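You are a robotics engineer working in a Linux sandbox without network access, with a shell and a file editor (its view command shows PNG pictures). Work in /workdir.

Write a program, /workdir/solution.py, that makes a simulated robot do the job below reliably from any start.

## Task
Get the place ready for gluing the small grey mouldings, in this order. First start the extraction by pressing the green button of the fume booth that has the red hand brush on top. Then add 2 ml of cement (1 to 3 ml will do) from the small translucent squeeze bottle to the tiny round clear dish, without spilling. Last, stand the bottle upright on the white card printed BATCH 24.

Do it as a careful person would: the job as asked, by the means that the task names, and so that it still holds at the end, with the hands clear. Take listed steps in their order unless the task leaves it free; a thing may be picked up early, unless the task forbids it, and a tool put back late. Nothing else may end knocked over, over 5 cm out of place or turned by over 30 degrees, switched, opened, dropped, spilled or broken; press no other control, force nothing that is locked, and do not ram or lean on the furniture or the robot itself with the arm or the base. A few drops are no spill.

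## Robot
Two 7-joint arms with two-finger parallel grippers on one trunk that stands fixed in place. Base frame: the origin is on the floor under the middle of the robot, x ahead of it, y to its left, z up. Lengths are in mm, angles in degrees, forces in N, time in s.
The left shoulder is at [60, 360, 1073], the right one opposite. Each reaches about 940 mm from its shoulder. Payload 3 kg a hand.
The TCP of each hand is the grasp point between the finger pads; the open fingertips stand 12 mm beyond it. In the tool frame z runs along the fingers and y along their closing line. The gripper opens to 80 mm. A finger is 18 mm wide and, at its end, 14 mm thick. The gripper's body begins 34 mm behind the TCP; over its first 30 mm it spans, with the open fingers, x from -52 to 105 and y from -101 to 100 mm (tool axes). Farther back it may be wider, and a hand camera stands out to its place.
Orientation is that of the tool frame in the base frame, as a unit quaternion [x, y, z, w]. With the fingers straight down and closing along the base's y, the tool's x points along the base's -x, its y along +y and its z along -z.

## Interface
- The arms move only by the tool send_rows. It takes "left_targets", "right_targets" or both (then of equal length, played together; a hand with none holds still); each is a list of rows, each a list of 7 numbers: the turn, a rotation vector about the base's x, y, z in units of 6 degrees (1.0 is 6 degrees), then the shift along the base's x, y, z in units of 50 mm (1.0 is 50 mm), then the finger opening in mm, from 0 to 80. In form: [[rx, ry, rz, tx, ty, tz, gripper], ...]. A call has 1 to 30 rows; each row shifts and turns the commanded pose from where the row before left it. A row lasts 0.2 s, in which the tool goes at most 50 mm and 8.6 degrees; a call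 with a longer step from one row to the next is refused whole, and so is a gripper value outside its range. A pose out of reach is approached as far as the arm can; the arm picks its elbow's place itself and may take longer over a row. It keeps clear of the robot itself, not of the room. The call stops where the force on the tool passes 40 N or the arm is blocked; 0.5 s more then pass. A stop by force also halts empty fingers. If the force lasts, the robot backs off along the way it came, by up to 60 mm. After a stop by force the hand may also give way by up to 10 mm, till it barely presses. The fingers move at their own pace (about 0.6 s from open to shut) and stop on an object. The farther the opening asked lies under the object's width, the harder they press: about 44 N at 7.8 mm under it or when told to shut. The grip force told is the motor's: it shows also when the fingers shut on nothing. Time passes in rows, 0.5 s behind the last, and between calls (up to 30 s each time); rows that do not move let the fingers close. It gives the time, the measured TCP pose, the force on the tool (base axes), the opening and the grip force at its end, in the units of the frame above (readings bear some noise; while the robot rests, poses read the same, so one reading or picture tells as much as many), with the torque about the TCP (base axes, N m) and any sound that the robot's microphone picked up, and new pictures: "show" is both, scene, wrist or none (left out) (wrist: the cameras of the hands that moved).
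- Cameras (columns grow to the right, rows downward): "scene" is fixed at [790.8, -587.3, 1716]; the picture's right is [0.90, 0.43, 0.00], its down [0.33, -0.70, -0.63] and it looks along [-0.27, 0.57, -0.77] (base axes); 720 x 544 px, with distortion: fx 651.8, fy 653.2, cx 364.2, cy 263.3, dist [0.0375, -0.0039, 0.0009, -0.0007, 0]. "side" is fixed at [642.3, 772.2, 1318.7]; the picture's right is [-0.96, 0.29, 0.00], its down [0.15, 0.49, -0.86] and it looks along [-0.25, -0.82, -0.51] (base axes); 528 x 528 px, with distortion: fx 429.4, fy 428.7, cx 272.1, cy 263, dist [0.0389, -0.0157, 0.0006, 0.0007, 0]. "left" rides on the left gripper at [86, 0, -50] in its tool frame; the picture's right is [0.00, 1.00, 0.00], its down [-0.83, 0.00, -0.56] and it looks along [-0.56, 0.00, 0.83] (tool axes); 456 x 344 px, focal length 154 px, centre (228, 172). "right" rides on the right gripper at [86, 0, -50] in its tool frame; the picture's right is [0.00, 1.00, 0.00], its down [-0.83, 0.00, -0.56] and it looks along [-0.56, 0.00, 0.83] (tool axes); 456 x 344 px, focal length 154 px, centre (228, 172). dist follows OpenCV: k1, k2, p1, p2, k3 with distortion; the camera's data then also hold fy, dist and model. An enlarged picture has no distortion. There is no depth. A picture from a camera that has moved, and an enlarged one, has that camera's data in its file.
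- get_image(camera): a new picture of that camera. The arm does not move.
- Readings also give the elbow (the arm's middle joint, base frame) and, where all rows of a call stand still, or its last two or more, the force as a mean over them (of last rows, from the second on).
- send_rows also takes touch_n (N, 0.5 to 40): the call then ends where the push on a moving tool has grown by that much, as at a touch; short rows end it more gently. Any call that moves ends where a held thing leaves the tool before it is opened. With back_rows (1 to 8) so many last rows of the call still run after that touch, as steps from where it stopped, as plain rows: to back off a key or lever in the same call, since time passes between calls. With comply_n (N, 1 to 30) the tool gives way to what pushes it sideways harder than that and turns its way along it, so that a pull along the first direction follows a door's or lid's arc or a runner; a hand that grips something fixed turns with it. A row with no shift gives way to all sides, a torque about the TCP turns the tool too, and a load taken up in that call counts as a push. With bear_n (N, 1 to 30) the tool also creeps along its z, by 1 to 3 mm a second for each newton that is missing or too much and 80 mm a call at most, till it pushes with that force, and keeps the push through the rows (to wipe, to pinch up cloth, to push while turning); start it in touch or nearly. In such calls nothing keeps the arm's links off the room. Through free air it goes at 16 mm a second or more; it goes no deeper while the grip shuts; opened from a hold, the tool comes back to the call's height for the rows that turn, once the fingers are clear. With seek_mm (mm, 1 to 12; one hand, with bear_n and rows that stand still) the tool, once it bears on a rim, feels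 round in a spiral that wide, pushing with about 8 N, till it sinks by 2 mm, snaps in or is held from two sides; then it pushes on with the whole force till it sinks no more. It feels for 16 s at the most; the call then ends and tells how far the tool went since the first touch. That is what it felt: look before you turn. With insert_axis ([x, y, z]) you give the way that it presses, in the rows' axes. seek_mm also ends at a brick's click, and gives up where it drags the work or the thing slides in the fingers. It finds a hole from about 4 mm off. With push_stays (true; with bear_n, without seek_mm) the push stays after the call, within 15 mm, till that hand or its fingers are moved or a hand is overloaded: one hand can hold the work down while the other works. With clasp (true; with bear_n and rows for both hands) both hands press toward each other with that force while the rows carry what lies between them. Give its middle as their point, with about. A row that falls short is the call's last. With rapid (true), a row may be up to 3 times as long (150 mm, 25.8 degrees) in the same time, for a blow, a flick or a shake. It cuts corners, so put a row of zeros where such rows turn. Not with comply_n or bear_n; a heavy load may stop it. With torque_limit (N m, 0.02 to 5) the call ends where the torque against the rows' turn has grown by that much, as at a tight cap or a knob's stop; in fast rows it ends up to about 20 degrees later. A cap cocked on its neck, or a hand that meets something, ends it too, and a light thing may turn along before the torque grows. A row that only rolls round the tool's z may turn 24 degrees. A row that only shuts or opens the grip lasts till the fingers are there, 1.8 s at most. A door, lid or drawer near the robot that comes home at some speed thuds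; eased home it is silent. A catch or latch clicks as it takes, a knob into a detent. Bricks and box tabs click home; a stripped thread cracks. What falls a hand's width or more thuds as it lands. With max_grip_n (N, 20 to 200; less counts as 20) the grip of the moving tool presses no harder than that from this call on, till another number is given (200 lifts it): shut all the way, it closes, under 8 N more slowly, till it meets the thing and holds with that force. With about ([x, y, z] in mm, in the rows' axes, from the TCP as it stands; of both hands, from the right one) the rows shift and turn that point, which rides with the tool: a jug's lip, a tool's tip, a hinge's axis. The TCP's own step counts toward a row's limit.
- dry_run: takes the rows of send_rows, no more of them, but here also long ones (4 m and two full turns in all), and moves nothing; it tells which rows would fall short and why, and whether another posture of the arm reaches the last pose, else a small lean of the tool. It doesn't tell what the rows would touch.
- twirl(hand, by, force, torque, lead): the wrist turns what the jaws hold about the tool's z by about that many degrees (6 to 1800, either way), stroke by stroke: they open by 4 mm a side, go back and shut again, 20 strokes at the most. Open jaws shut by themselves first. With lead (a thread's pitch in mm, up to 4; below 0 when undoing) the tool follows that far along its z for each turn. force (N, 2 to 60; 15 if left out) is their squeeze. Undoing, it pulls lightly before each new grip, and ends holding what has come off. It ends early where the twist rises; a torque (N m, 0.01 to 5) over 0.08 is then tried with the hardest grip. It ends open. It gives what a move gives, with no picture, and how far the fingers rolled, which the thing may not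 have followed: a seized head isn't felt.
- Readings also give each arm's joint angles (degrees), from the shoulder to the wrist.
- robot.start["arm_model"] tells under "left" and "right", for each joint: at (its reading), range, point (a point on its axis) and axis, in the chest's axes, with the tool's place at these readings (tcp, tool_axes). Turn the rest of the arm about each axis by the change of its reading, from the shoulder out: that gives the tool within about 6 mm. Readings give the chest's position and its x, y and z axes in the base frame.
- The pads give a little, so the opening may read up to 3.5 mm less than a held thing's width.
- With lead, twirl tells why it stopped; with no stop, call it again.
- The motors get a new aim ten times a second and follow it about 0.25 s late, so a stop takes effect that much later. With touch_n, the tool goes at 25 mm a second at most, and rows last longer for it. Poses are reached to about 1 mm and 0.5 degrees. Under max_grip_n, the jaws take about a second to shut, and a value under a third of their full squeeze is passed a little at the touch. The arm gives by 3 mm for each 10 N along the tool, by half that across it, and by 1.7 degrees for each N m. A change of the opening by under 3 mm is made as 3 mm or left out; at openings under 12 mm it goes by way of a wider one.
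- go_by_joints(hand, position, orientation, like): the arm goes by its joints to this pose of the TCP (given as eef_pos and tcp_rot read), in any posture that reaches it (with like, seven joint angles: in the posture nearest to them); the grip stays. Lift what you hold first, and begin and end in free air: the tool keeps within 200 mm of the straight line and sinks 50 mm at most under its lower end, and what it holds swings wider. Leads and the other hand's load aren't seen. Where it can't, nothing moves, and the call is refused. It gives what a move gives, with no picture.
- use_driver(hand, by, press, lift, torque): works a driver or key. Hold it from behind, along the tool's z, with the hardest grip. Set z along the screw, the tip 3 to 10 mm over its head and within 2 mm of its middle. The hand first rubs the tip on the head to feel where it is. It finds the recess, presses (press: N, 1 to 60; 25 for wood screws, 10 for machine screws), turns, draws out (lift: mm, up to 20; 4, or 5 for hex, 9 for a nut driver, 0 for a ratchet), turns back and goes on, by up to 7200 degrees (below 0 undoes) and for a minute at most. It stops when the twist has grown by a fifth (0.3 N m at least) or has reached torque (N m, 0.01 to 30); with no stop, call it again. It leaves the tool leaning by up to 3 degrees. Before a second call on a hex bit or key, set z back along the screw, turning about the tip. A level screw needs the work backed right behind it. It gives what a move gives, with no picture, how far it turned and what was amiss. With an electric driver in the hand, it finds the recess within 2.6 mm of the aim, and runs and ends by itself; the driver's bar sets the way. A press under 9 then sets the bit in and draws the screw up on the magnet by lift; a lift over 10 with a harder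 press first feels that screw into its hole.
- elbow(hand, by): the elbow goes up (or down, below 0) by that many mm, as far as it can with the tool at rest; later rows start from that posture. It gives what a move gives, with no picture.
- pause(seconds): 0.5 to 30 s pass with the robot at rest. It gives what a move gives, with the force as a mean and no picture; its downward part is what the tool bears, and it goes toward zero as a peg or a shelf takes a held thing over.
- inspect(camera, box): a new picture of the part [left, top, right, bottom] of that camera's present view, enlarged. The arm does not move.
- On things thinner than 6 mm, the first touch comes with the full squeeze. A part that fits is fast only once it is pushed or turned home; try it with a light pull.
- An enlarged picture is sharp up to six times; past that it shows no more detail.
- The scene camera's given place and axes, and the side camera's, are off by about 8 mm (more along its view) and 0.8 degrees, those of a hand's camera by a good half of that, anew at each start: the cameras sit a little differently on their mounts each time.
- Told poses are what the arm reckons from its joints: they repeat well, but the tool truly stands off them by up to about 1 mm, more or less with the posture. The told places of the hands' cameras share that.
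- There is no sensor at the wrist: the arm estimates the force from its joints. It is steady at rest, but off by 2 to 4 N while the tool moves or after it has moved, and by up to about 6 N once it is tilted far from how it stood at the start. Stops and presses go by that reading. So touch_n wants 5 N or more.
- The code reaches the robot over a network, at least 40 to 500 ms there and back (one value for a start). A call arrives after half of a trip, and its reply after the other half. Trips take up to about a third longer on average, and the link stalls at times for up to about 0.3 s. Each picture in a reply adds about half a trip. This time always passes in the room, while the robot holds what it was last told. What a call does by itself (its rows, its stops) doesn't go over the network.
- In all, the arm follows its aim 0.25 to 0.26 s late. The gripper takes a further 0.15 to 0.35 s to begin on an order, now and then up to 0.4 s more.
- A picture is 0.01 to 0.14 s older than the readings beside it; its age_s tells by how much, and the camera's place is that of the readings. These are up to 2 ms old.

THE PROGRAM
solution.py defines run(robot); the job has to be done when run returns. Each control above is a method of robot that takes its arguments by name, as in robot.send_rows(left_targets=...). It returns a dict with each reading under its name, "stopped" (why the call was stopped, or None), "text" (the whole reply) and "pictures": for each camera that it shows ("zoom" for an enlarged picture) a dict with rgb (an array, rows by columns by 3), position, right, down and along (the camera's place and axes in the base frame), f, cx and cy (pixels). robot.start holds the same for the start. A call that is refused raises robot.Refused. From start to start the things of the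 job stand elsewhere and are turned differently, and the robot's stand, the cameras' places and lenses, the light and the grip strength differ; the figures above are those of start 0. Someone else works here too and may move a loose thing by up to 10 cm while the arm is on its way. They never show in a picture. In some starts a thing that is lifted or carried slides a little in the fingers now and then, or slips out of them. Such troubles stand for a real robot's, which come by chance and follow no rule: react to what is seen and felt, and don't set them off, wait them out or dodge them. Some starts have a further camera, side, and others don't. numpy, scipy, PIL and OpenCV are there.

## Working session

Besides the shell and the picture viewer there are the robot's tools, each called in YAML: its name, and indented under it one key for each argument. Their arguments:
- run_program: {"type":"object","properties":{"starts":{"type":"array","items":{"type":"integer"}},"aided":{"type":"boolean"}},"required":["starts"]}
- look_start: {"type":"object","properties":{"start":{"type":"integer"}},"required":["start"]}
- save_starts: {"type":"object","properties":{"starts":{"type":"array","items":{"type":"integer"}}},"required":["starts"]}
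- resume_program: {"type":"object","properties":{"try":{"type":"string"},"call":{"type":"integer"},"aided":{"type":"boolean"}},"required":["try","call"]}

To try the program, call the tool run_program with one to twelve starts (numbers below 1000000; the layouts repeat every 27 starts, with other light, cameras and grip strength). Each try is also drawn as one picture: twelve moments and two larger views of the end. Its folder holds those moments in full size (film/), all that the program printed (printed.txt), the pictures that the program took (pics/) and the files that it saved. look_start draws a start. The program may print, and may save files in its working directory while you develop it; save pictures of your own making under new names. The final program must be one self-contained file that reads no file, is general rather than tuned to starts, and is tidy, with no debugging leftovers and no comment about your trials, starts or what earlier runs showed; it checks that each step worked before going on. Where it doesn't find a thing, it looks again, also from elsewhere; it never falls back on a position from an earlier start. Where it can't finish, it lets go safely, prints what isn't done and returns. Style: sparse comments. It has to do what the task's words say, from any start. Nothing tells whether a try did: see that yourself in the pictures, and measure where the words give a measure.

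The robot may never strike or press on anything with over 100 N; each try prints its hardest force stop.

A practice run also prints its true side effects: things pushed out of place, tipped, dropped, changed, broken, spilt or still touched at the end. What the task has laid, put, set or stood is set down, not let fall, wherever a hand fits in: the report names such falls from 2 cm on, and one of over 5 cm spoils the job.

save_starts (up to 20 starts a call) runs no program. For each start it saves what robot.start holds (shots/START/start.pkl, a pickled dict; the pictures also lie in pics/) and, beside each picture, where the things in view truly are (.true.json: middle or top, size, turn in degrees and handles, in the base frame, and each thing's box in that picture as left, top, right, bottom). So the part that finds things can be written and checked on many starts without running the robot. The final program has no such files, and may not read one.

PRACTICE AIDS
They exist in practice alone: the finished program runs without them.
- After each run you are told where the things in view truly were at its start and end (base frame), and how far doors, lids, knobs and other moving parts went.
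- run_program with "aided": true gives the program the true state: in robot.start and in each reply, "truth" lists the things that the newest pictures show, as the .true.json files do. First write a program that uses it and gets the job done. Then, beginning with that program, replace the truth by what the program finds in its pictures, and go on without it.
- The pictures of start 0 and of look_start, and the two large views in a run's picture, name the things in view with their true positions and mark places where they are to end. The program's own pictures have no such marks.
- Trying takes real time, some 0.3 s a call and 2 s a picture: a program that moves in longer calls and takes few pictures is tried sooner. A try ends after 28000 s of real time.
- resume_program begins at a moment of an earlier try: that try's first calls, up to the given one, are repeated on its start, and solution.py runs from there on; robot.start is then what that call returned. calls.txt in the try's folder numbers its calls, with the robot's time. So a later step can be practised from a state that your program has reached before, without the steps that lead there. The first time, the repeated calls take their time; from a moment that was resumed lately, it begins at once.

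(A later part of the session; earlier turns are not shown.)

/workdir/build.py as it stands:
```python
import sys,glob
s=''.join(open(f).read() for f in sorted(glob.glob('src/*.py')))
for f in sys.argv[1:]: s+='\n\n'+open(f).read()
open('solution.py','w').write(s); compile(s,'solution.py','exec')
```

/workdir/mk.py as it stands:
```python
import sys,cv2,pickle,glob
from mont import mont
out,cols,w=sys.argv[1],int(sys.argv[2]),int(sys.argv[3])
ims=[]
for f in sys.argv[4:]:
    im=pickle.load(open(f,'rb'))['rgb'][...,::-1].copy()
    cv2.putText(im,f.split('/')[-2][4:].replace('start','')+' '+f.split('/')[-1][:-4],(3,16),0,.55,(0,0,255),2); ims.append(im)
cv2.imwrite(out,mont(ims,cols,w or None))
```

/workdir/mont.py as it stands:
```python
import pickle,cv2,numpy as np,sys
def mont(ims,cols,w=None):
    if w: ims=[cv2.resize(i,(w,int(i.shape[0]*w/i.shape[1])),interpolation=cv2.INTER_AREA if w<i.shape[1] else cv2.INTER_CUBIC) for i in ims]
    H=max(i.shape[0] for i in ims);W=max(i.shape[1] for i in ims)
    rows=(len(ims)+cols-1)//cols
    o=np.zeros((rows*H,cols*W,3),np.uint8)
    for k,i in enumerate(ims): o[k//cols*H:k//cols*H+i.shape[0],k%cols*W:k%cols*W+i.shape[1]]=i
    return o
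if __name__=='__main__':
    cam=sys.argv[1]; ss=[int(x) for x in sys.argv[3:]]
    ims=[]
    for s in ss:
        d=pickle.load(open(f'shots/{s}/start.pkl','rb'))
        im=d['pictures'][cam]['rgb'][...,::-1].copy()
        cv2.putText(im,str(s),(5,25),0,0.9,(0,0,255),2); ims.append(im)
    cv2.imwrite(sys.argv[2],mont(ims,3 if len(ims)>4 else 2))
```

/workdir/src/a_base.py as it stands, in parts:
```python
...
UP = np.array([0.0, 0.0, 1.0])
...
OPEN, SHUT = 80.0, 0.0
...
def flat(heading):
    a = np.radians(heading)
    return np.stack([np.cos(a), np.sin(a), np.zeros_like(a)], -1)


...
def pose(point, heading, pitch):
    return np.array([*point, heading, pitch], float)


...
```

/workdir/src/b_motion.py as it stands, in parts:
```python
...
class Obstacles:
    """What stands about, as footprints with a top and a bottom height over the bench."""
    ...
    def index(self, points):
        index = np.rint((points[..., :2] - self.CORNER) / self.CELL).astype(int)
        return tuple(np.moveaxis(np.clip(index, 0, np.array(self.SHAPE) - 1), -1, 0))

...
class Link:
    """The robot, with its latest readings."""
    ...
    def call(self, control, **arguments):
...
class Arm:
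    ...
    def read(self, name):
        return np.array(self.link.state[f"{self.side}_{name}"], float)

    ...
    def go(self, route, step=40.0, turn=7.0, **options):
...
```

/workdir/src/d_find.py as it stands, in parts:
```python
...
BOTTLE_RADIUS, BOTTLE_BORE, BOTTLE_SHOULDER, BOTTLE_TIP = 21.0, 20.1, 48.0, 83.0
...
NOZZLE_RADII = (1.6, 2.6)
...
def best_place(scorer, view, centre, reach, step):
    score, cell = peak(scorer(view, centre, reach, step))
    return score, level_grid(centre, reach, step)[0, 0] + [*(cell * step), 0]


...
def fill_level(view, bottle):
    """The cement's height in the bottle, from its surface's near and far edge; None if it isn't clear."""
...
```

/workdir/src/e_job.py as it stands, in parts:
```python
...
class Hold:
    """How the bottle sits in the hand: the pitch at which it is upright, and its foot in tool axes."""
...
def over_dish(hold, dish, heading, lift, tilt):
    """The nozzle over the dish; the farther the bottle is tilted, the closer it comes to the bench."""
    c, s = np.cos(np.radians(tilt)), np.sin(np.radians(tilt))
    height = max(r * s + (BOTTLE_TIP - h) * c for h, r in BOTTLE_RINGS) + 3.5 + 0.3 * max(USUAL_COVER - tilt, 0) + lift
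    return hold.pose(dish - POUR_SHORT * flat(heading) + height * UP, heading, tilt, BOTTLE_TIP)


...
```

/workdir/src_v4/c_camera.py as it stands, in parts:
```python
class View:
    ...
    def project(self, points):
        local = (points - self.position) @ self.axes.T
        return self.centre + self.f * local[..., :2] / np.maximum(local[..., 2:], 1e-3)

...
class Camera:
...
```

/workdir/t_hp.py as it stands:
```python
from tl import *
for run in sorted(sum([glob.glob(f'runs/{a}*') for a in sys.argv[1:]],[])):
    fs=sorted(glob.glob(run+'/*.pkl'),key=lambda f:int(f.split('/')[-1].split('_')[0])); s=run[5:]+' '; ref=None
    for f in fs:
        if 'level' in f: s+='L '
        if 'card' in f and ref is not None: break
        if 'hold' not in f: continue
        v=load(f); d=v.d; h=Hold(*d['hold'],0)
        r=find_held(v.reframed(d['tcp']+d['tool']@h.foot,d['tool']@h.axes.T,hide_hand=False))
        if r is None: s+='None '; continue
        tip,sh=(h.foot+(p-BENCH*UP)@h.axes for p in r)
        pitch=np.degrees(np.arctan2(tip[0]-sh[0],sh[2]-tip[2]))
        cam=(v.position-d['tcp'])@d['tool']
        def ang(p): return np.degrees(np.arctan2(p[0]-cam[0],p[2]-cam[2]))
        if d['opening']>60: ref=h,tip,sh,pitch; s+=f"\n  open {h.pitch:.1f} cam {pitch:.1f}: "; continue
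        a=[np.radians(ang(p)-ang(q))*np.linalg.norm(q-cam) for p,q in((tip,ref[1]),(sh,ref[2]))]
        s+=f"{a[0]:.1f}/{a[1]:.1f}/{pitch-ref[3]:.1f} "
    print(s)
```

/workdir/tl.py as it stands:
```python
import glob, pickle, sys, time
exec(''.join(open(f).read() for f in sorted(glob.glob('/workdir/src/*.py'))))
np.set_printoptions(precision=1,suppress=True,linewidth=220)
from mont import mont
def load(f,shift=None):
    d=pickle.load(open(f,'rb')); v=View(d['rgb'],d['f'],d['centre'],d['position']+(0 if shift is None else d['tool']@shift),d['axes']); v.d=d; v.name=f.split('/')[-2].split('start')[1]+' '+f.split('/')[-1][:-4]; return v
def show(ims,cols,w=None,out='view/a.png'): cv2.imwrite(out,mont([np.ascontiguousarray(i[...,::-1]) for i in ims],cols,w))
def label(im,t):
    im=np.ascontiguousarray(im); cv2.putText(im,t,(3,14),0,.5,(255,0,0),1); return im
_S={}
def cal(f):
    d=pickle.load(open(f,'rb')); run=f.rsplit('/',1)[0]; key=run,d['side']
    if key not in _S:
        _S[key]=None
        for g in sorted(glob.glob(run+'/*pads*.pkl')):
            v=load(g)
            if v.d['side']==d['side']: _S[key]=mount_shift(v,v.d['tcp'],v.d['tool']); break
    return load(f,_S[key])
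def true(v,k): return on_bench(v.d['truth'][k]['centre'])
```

```bash
cd /workdir && R=runs/051_start139; python mk.py view/a.png 4 400 $R/17_dish.pkl $R/18_level.pkl $R/19_hold.pkl $R/20_level.pkl $R/21_hold.pkl $R/22_level.pkl $R/23_hold.pkl $R/24_level.pkl $R/25_hold.pkl $R/06_bottle.pkl $R/07_hold.pkl $R/28_bottle.pkl; python t_hp.py 051_start139 051_start133; cat runs/051_start139/printed.txt | head -5 | cut -c1-100
```

```text
051_start133 
  open 65.9 cam 66.4: 0.0/-0.0/0.1 0.0/0.1/0.1 0.0/-0.2/0.5 0.0/-0.2/0.4 0.0/-0.1/0.2 0.6/0.9/-0.3 0.6/0.6/0.2 L 0.6/-0.1/1.4 L 0.2/0.1/0.3 L 0.2/0.1/0.4 L 0.2/0.1/0.3 L 0.2/0.9/-1.1 0.2/0.5/-0.5 0.2/0.6/-0.6 0.2/0.6/-0.6 0.2/0.9/-0.8 0.2/0.8/-0.7 0.2/0.7/-0.6 
  open 65.9 cam 66.3: 0.5/0.4/0.4 0.6/0.4/0.4 0.6/0.4/0.3 0.6/0.4/0.4 0.6/0.1/0.9 0.6/0.1/0.8 
051_start139 
  open 66.1 cam 66.0: 0.2/0.2/-0.0 0.2/0.2/0.0 0.2/0.1/0.1 0.2/0.1/0.1 0.2/0.2/0.0 0.2/0.2/0.1 0.2/0.2/-0.0 0.2/0.2/-0.0 0.2/0.3/-0.0 L 0.3/0.3/-0.0 L 0.3/0.3/-0.1 L 0.3/0.3/-0.0 L 0.3/0.3/-0.0 0.3/0.3/-0.0 
survey| 43 b 0.36 e2.4 | 48 c 0.74 e0.5 | 53 d 0.72 e0.7 | 57 b 0.40 e2.0 | FILL 23.5| .19.9 .......
DOSE h255 l0 cover 99.0 t99.0 L 5.0| (10.3) 18.9 (12.9) .17.9 t99.5 L 6.3| (13.6) .19.0 t99.9 L None
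ASIDE| touch 1.2| .154 b 0.29 e1.2 | 161 b 0.31 e0.8 | FILL 18.9| byfill 5.84| 
```

View /workdir/view/a.png

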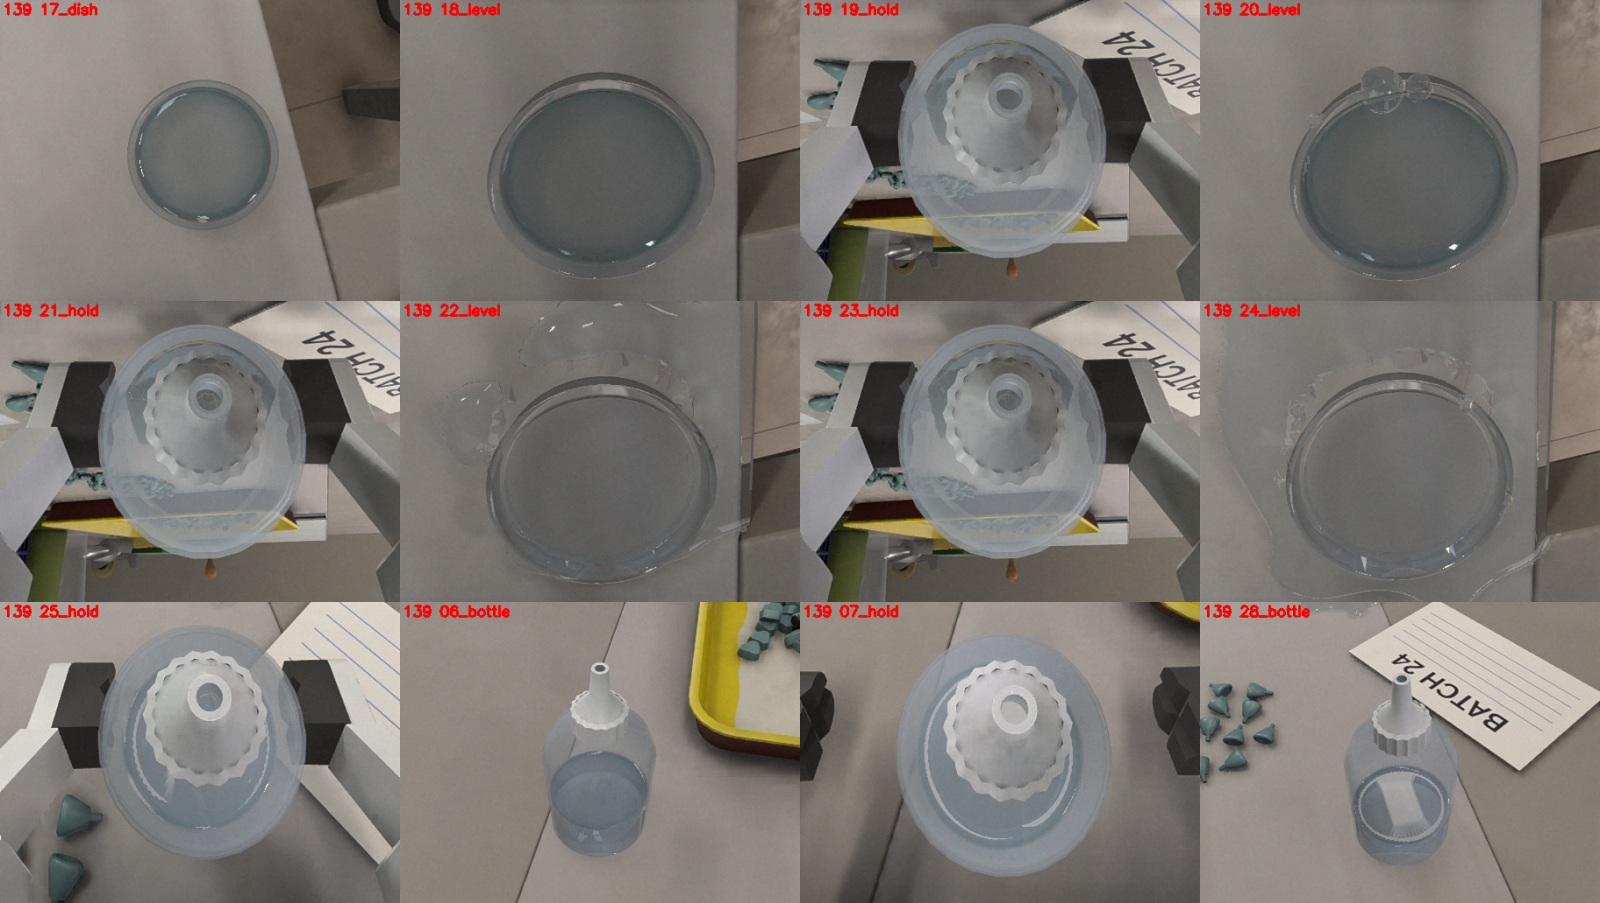

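```bash
cd /workdir && cat t_fd4.py; cat > t_fd5.py <<'E'
from tl import *
ims=[]
for f in sys.argv[1:]:
    v=load(f); p=v.d['place']
    fl=fill_level(v,p)
    _, b = best_place(partial(round_scores, [(BOTTLE_TIP, r) for r in NOZZLE_RADII]), v, p, 6, 0.08)
    im=cv2.resize(v.rgb,None,fx=2,fy=2,interpolation=cv2.INTER_CUBIC)
    for h,c in ((fl or 24.3,(255,0,0)),(1.5,(0,160,0))):
        for q in v.project(b+h*UP+BOTTLE_BORE*flat(np.arange(0,360,15.))): cv2.circle(im,tuple(np.int32(2*q+.5)),1,c,-1)
    ims.append(label(im[:,200:-200],f'{v.name} {fl and round(fl,2)}'))
show(ims,4,400)
E
R=runs/051_start139; python t_fd5.py $R/03_bottle.pkl $R/06_bottle.pkl $R/27_bottle.pkl $R/28_bottle.pkl $(ls runs/051_start133/*bottle.pkl | sed -n '2p;3p;4p;7p')
```

```text
from tl import *
import re
for run in sorted(sum([glob.glob(f'runs/{a}_*') for a in sys.argv[1:]],[])):
    L=[]
    for f in sorted(glob.glob(run+'/*_bottle.pkl'),key=lambda f:int(f.split('/')[-1].split('_')[0]))[1:]:
        v=load(f); p=v.d['place']
        if v.d['score']<.22 or gap(p,v.d['near'])>25: continue
        base=v.d['near'][2]-BENCH
        w=v.reframed(on_bench([0,0],base),np.eye(3))
        L.append((fill_level(w,on_bench(p)) or np.nan,base))
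    if L: print(run[5:],' '.join(f"{a:.1f}{'c'*int(b>1)}" for a,b in L),'ml %.2f'%((L[0][0]-L[-1][0])*1.27),re.findall(r'given (\S+)\|',open(run+'/printed.txt').read())[-1:])
```

View /workdir/view/a.png

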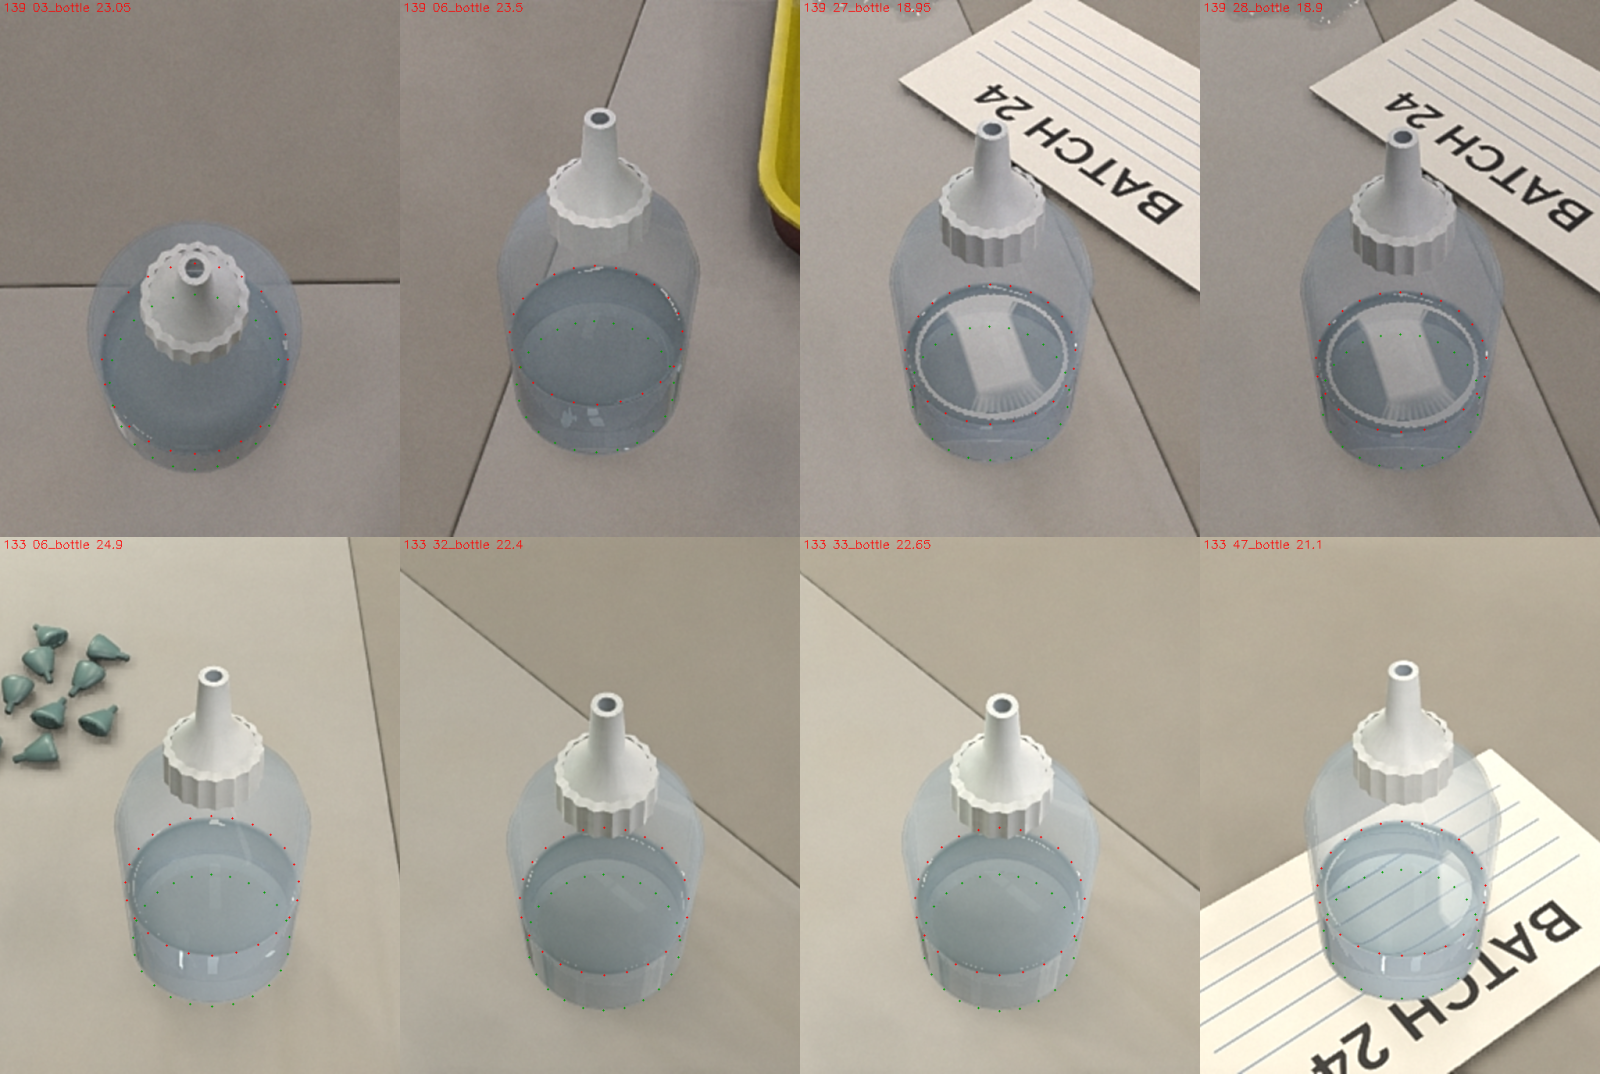

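```bash
cd /workdir && cat r2.py | head -50; python - <<'E'
from tl import *
d=pickle.load(open('runs/051_start139/19_hold.pkl','rb')); print(d['hold'],d['side'],d['tcp'])
d=pickle.load(open('runs/051_start139/18_level.pkl','rb')); print(repr(d['place']),d['position'],(d['position']-d['tcp'])@d['tool'])
E
```

```text
import pickle
np.set_printoptions(precision=1,suppress=True)
Camera.__init__=lambda s,a:None
N=[0]
def run(robot):
    link=Link(robot); arm=Arm(link,'left',Obstacles()); arm.opening=SHUT
    def shot(tag):
        r=robot.inspect(camera='left',box=[168,160,288,250]); N[0]+=1
        pickle.dump(dict(rgb=r['pictures']['zoom']['rgb']),open(f'{N[0]:02d}_{tag}.pkl','wb'))
    def wait(n,tag,s=.5):
        for _ in range(n): link.call('pause',seconds=s); print(tag,arm.read('grip_force'),end=' '); shot(tag)
    hold=Hold(65.39,np.array([-35,-.5,15.8])); route=pour_route(hold,np.array([473.1,316.3,750.]),105,105,7)
    exec(EXP,{**globals(),**locals()})
def follow(arm,path,openings):
    path=np.array(path)
    tools = np.concatenate([arm.tool[None], attitude(path[:, 3], path[:, 4])])
    turns = Rotation.from_matrix(tools[1:] @ tools[:-1].transpose(0, 2, 1)).as_rotvec(degrees=True)
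    shifts = np.diff(path[:, :3], axis=0, prepend=arm.read("eef_pos")[None])
    rows=np.c_[turns/6,shifts/50,openings]; arm.opening=openings[-1]
    return arm.link.call('send_rows',left_targets=rows.tolist())
def dip_path(hold,aim,h,lift,n):
    down=[hold.pose(aim+(z+lift)*UP,h,t,83) for t,z in ((80,50.5),(87,41),(94,32.5),(100.5,25))]
    ring=[hold.pose(aim+(18.5+lift)*UP-2.5*np.cos(a)*flat(h)+4.5*np.sin(a)*flat(h+90),h,106,83) for a in np.arange(n+1)*np.pi/3]
    return down,ring
def dips(arm,hold,aim,h,lift,n,count,depth):
    down,ring=dip_path(hold,aim,h,lift,n); tot=0
    arm.go(down[:1],step=10,turn=4)
    for k in range(count):
        e=arm.fingers(41.4-depth,5) if depth else float(arm.read('grip_force'))
        path=down[1:]+ring+down[::-1]
        follow(arm,path,[arm.opening]*4+[0.]*(len(path)-4)); f=float(arm.read('grip_force')); tot+=f-e
        print('%.1f>%.1f'%(e,f),end=' ')
    print('sum',tot)
def raster(arm,hold,z,tilt=106):
    r=np.array(pour_route(hold,np.array([503.1,306.3,750.]),105,105,7)); arm.go(r[2:],step=10,turn=4)
    pts=[(497+(36 if (k//2+k)%2 else 0),305-2*(k//2)) for k in range(40)]
    t=arm.link.state['time']
    arm.go([hold.pose(np.array([*pts[0],750+z]),105,tilt,83)],step=10,turn=6)
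    arm.go([hold.pose(np.array([*p,750+z]),105,tilt,83) for p in pts],step=1.5)
    print('exposure',arm.link.state['time']-t)
def dishshot(arm,dish,tag):
    tcp,tool=arm.read('eef_pos'),arm.tool; pos=tcp+tool@np.array([86,0,-50.]); ax=np.array([[0,1,0],[-.83,0,-.56],[-.56,0,.83]])@tool.T
    l=(dish+4*UP-pos)@ax.T; u=np.array([228,172])+154*l[:2]/l[2]
    r=arm.link.robot.inspect(camera='left',box=[int(u[0]-57),max(0,int(u[1]-43)),int(u[0]+57),max(0,int(u[1]-43))+86])['pictures']['zoom']; N[0]+=1
    pickle.dump(dict(r,tcp=tcp,tool=tool),open(f'{N[0]:02d}_{tag}.pkl','wb'))
VEE=((87,41),(94,33),(100.5,27),(106,23),(106,20.5),(106,18.5),(106,20.5),(106,23),(106,26),(106,29),(100.5,33),(94,38),(87,44),(80,50))
FLAT=DIP
def onedip(arm,hold,dish,prof,lift,side=1,sq=False):
    globals()['DIP']=prof
(np.float64(66.14560639180901), array([-34.8,  -0.1,  13.5])) left [536.7 184.5 784.2]
array([522.6, 130.5, 750. ]) [515.6  96.  809.5] [ 82.4  -2.7 -46.1]
```

```bash
cd /workdir && cat > r3.py <<'E'

import pickle
np.set_printoptions(precision=2,suppress=True,linewidth=200)
Camera.__init__=lambda s,a:None
N=[0]
def run(robot):
    link=Link(robot); arm=Arm(link,'left',Obstacles()); arm.opening=SHUT
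    def shot(tag,box=(148,20,308,260)):
        r=robot.inspect(camera='left',box=list(box)); N[0]+=1
        pickle.dump(dict(rgb=r['pictures']['zoom']['rgb']),open(f'{N[0]:02d}_{tag}.pkl','wb'))
    def wait(n,tag,s=.5):
        for _ in range(n): link.call('pause',seconds=s); print(tag,arm.read('grip_force'),arm.read('opening'),end=' | '); shot(tag)
    hold=Hold(66.15,np.array([-34.8,-.1,13.5])); dish=np.array([522.6,130.5,750.]); H=255
    def at(t,off=(0,0),lift=0,h=H): return over_dish(hold,dish+[*off,0],h,lift,t)
    def tilt(): return hold.pitch-arm.pose[4]
    exec(EXP,{**globals(),**locals()})
E
cat > e.py <<'E'
EXP='''
arm.go([at(90),at(94)],step=6,turn=3)
for t in (96,97,98,98.5,99,99.5):
    arm.go([at(t)],turn=.8); wait(2,'t%.1f'%tilt(),1.5)
arm.go([at(90),at(80)],step=6,turn=3); wait(1,'back',3)
'''
E
python build.py r3.py e.py
```

```text
(no output)
```

resume_program:
  try: "051_start139"
  call: 60

```text
start 139: the program ran to its end; ended at 135 s after 34 calls; force stops 0; side effects: glue bottle tipped; harm booked: pinch n (glue bottle, law squeeze: 0.0 to 15.7); glue bottle is still touched; something was spilt; picture: runs/052_start139/film.png
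truly, at the start (base frame, mm): green start button of the left fume booth middle [844.0, -163.0, 898.0], slid to -0.0 (shut 0.0, open 4.0); squeeze bottle of plastic cement middle [523.0, 483.0, 791.0], turned 66.0 degrees; clear cement dish middle [522.0, 130.0, 753.0], turned 31.0 degrees; batch card middle [468.0, 240.0, 751.0], turned -62.0 degrees; red stop button of the left fume booth middle [844.0, -169.0, 985.0], slid to -0.0 (shut 0.0, open 4.0); big blue parts bin middle [639.0, -257.0, 790.0], turned -95.0 degrees; cone peg middle [586.0, 254.0, 752.0], turned 150.0 degrees; cone peg middle [606.0, 270.0, 752.0], turned -70.0 degrees; cone peg middle [602.0, 251.0, 752.0], turned 160.0 degrees; cone peg middle [594.0, 237.0, 752.0], turned -30.0 degrees; cone peg middle [586.0, 223.0, 752.0], turned 70.0 degrees; cone peg middle [620.0, 271.0, 752.0], turned 10.0 degrees; cone peg middle [615.0, 245.0, 752.0], turned -10.0 degrees; cone peg middle [607.0, 231.0, 752.0], turned 25.0 degrees; cone peg middle [632.0, 258.0, 752.0], turned -120.0 degrees; cone peg middle [609.0, 213.0, 752.0], turned -140.0 degrees
truly, at the end (base frame, mm): green start button of the left fume booth middle [844.0, -163.0, 898.0], slid to -0.0 (shut 0.0, open 4.0); squeeze bottle of plastic cement middle [536.0, 180.0, 786.0], turned 177.0 degrees; clear cement dish middle [522.0, 130.0, 753.0], turned 31.0 degrees; batch card middle [468.0, 240.0, 751.0], turned -62.0 degrees; cone peg middle [586.0, 223.0, 752.0], turned 70.0 degrees; cone peg middle [594.0, 237.0, 752.0], turned -30.0 degrees; cone peg middle [609.0, 213.0, 752.0], turned -140.0 degrees; cone peg middle [607.0, 231.0, 752.0], turned 25.0 degrees; cone peg middle [586.0, 254.0, 752.0], turned 150.0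 degrees; cone peg middle [602.0, 251.0, 752.0], turned 160.0 degrees; cone peg middle [615.0, 245.0, 752.0], turned -10.0 degrees; cone peg middle [606.0, 270.0, 752.0], turned -70.0 degrees; cone peg middle [630.0, 242.0, 752.0], turned 110.0 degrees; cone peg middle [620.0, 271.0, 752.0], turned 10.0 degrees; cone peg middle [632.0, 258.0, 752.0], turned -120.0 degrees; black-headed moulding middle [605.0, 67.0, 754.0], turned 150.0 degrees
truly, parts that move: green start button of the left fume booth slides from 0 (shut) to 4 (open) mm: -0 at the start, -0 to 3.7 on the way, -0 at the end; red stop button of the left fume booth slides from 0 (shut) to 4 (open) mm: -0 at the start, -0 to -0 on the way, -0 at the end; fan speed knob of the left fume booth turns from 0 (shut) to 120 (open) degrees: 0 at the start, 0 to 0 on the way, 0 at the end
t96.2 19.5 41.4 | t96.2 19.6 41.4 | t96.7 19.7 41.4 | t96.7 19.4 41.4 | t98.0 20.4 41.4 | t98.0 19.6 41.4 | t98.5 19.5 41.4 | t98.5 19.2 41.4 | t99.1 19.7 41.4 | t99.1 18.9 41.4 | t99.6 19.5 41.4 | t99.6 19.4 41.4 | back 19.1 41.4 |
```

```bash
cd /workdir && python mk.py view/a.png 7 230 runs/052_start139/*.pkl
```

```text
(no output)
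```

View /workdir/view/a.png

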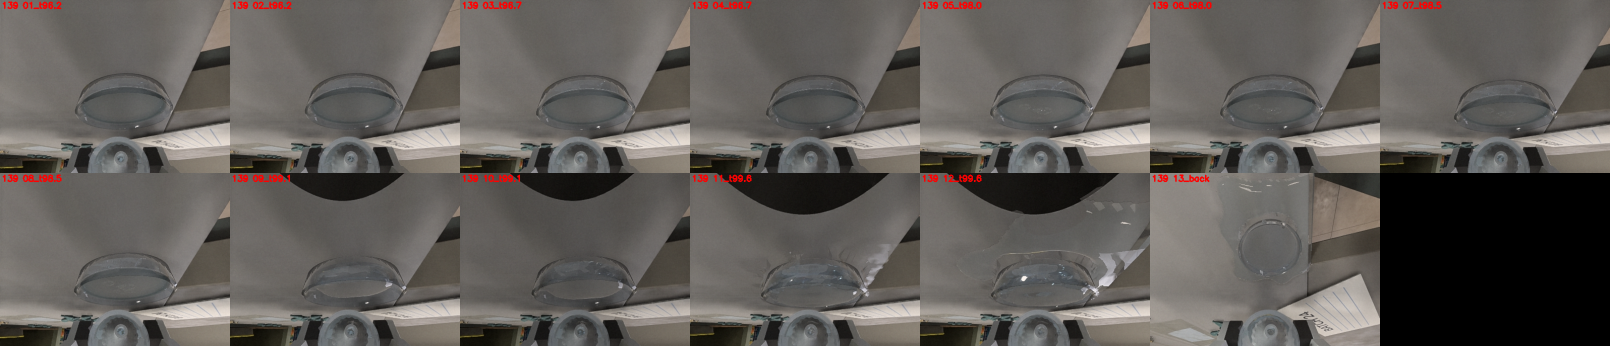

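```bash
cd /workdir && cat > e.py <<'E'
EXP='''
arm.go([at(90),at(94)],step=6,turn=3)
for t in (96,97,98,98.5,99,99.5):
    arm.go([at(t)],turn=.8)
for k in range(12):
    link.call('pause',seconds=2); print('%.1f'%tilt(),arm.read('force'),end='|'); shot('s%d'%k,(188,130,268,250))
arm.go([at(90),at(80)],step=6,turn=3); wait(1,'back',3)
'''
E
python build.py r3.py e.py
```

```text
(no output)
```

resume_program:
  try: "051_start139"
  call: 60

```text
start 139: the program ran to its end; ended at 141 s after 34 calls; force stops 0; side effects: glue bottle tipped; harm booked: pinch n (glue bottle, law squeeze: 0.0 to 18.6); glue bottle is still touched; something was spilt; picture: runs/053_start139/film.png
truly, at the start (base frame, mm): green start button of the left fume booth middle [844.0, -163.0, 898.0], slid to -0.0 (shut 0.0, open 4.0); squeeze bottle of plastic cement middle [523.0, 483.0, 791.0], turned 66.0 degrees; clear cement dish middle [522.0, 130.0, 753.0], turned 31.0 degrees; batch card middle [468.0, 240.0, 751.0], turned -62.0 degrees; red stop button of the left fume booth middle [844.0, -169.0, 985.0], slid to -0.0 (shut 0.0, open 4.0); big blue parts bin middle [639.0, -257.0, 790.0], turned -95.0 degrees; cone peg middle [586.0, 254.0, 752.0], turned 150.0 degrees; cone peg middle [606.0, 270.0, 752.0], turned -70.0 degrees; cone peg middle [602.0, 251.0, 752.0], turned 160.0 degrees; cone peg middle [594.0, 237.0, 752.0], turned -30.0 degrees; cone peg middle [586.0, 223.0, 752.0], turned 70.0 degrees; cone peg middle [620.0, 271.0, 752.0], turned 10.0 degrees; cone peg middle [615.0, 245.0, 752.0], turned -10.0 degrees; cone peg middle [607.0, 231.0, 752.0], turned 25.0 degrees; cone peg middle [632.0, 258.0, 752.0], turned -120.0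 degrees; cone peg middle [609.0, 213.0, 752.0], turned -140.0 degrees
truly, at the end (base frame, mm): green start button of the left fume booth middle [844.0, -163.0, 898.0], slid to -0.0 (shut 0.0, open 4.0); squeeze bottle of plastic cement middle [536.0, 180.0, 785.0], turned 176.0 degrees; clear cement dish middle [522.0, 130.0, 753.0], turned 31.0 degrees; batch card middle [468.0, 240.0, 751.0], turned -62.0 degrees; cone peg middle [586.0, 223.0, 752.0], turned 70.0 degrees; cone peg middle [594.0, 237.0, 752.0], turned -30.0 degrees; cone peg middle [609.0, 213.0, 752.0], turned -140.0 degrees; cone peg middle [607.0, 231.0, 752.0], turned 25.0 degrees; cone peg middle [586.0, 254.0, 752.0], turned 150.0 degrees; cone peg middle [602.0, 251.0, 752.0], turned 160.0 degrees; cone peg middle [615.0, 245.0, 752.0], turned -10.0 degrees; cone peg middle [606.0, 270.0, 752.0], turned -70.0 degrees; cone peg middle [630.0, 242.0, 752.0], turned 110.0 degrees; cone peg middle [620.0, 271.0, 752.0], turned 10.0 degrees; cone peg middle [632.0, 258.0, 752.0], turned -120.0 degrees; black-headed moulding middle [605.0, 67.0, 754.0], turned 150.0 degrees
truly, parts that move: green start button of the left fume booth slides from 0 (shut) to 4 (open) mm: -0 at the start, -0 to -0 on the way, -0 at the end; red stop button of the left fume booth slides from 0 (shut) to 4 (open) mm: -0 at the start, -0 to -0 on the way, -0 at the end
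99.3 [-1.3  2.   2.2]|99.3 [-1.3  2.1  2.4]|99.3 [-1.1  2.1  2.5]|99.3 [-1.4  2.3  2.5]|99.3 [-1.3  2.2  2.4]|99.3 [-1.1  2.2  2.5]|99.3 [-1.2  2.1  2.4]|99.3 [-1.2  2.1  2.3]|99.3 [-1.1  2.1  2.5]|99.3 [-1.   2.2  2.5]|99.3 [-0.9  2.   2.5]|99.3 [-1.   2.1  2.5]|back 19.5 41.4 |
```

```bash
cd /workdir && python mk.py view/a.png 4 400 runs/053_start139/{01,02,03,05,07,09,11,12}*.pkl
```

```text
(no output)
```

View /workdir/view/a.png

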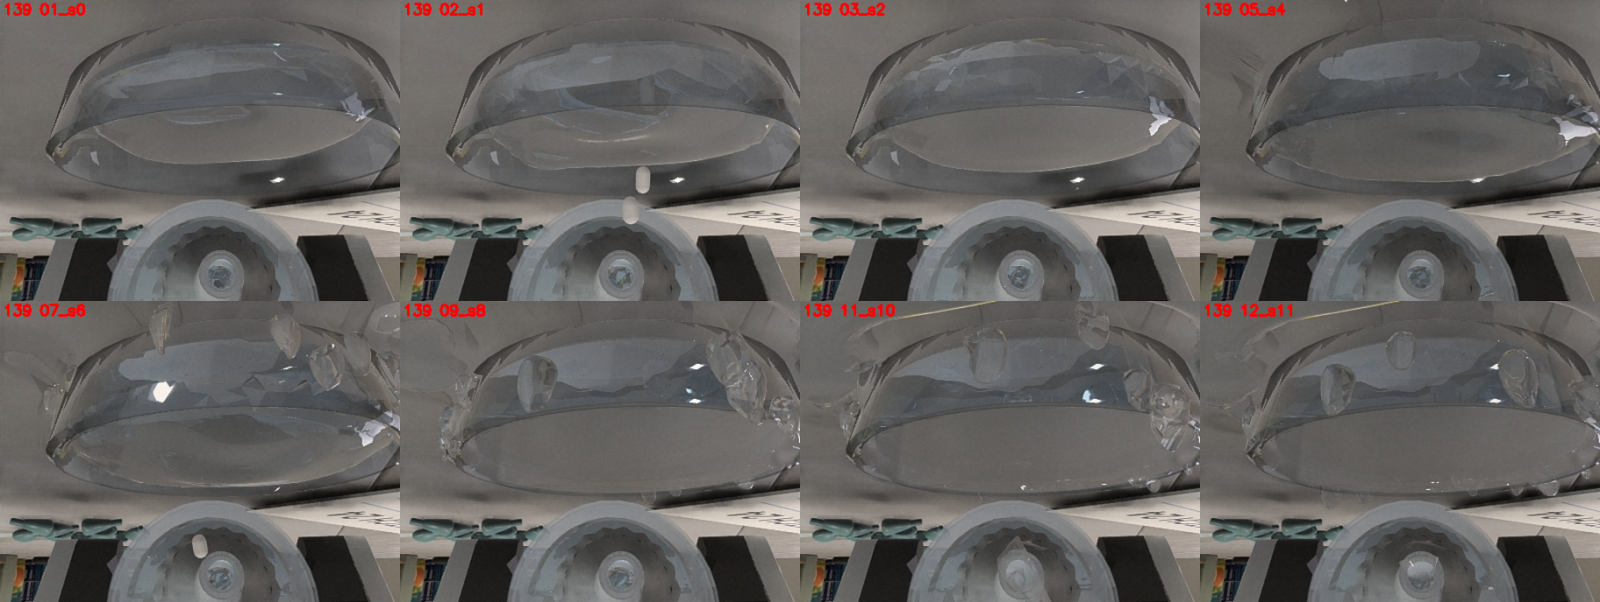

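```bash
cd /workdir
cat > t_nw3.py <<'E'
from tl import *
d=pickle.load(open(sys.argv[1],'rb'))
L=d['layers']; print(d['places'],list(L))
o=Obstacles(); o.layers=L
im=np.full(Obstacles.SHAPE+(3,),255,np.uint8)
for n,c in (('unseen',(220,220,220)),('robot',(150,150,150)),('booth',(0,120,0)),('sill',(150,220,150)),('tray',(220,200,0)),('bin',(0,0,255)),('clutter',(0,0,0)),('dish',(255,0,255))):
    if n in L: im[L[n][0]==0]=c
for n,p in d['places'].items():
    i,j=o.index(p); cv2.circle(im,(int(j),int(i)),7,(255,0,0),1); print(n,{k:round(float(v[0][i,j])) for k,v in L.items()})
im=im[180:400,380:620][::-1,::-1]
show([cv2.resize(im,None,fx=3,fy=3,interpolation=0)],1)
E
python t_nw3.py runs/051_start139/noway.dat
```

```text
{'bottle': array([521.9, 484.7, 750. ]), 'card': array([467.6, 240.1, 750. ]), 'dish': array([522.6, 130.5, 750. ])} ['robot', 'booth', 'lintel', 'sill', 'tray', 'bin', 'unseen', 'clutter', 'dish']
bottle {'robot': 364, 'booth': 315, 'lintel': 315, 'sill': 315, 'tray': 55, 'bin': 586, 'unseen': 206, 'clutter': 0, 'dish': 339}
card {'robot': 309, 'booth': 439, 'lintel': 372, 'sill': 372, 'tray': 298, 'bin': 349, 'unseen': 217, 'clutter': 93, 'dish': 105}
dish {'robot': 363, 'booth': 400, 'lintel': 321, 'sill': 321, 'tray': 392, 'bin': 233, 'unseen': 172, 'clutter': 6, 'dish': 0}
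```

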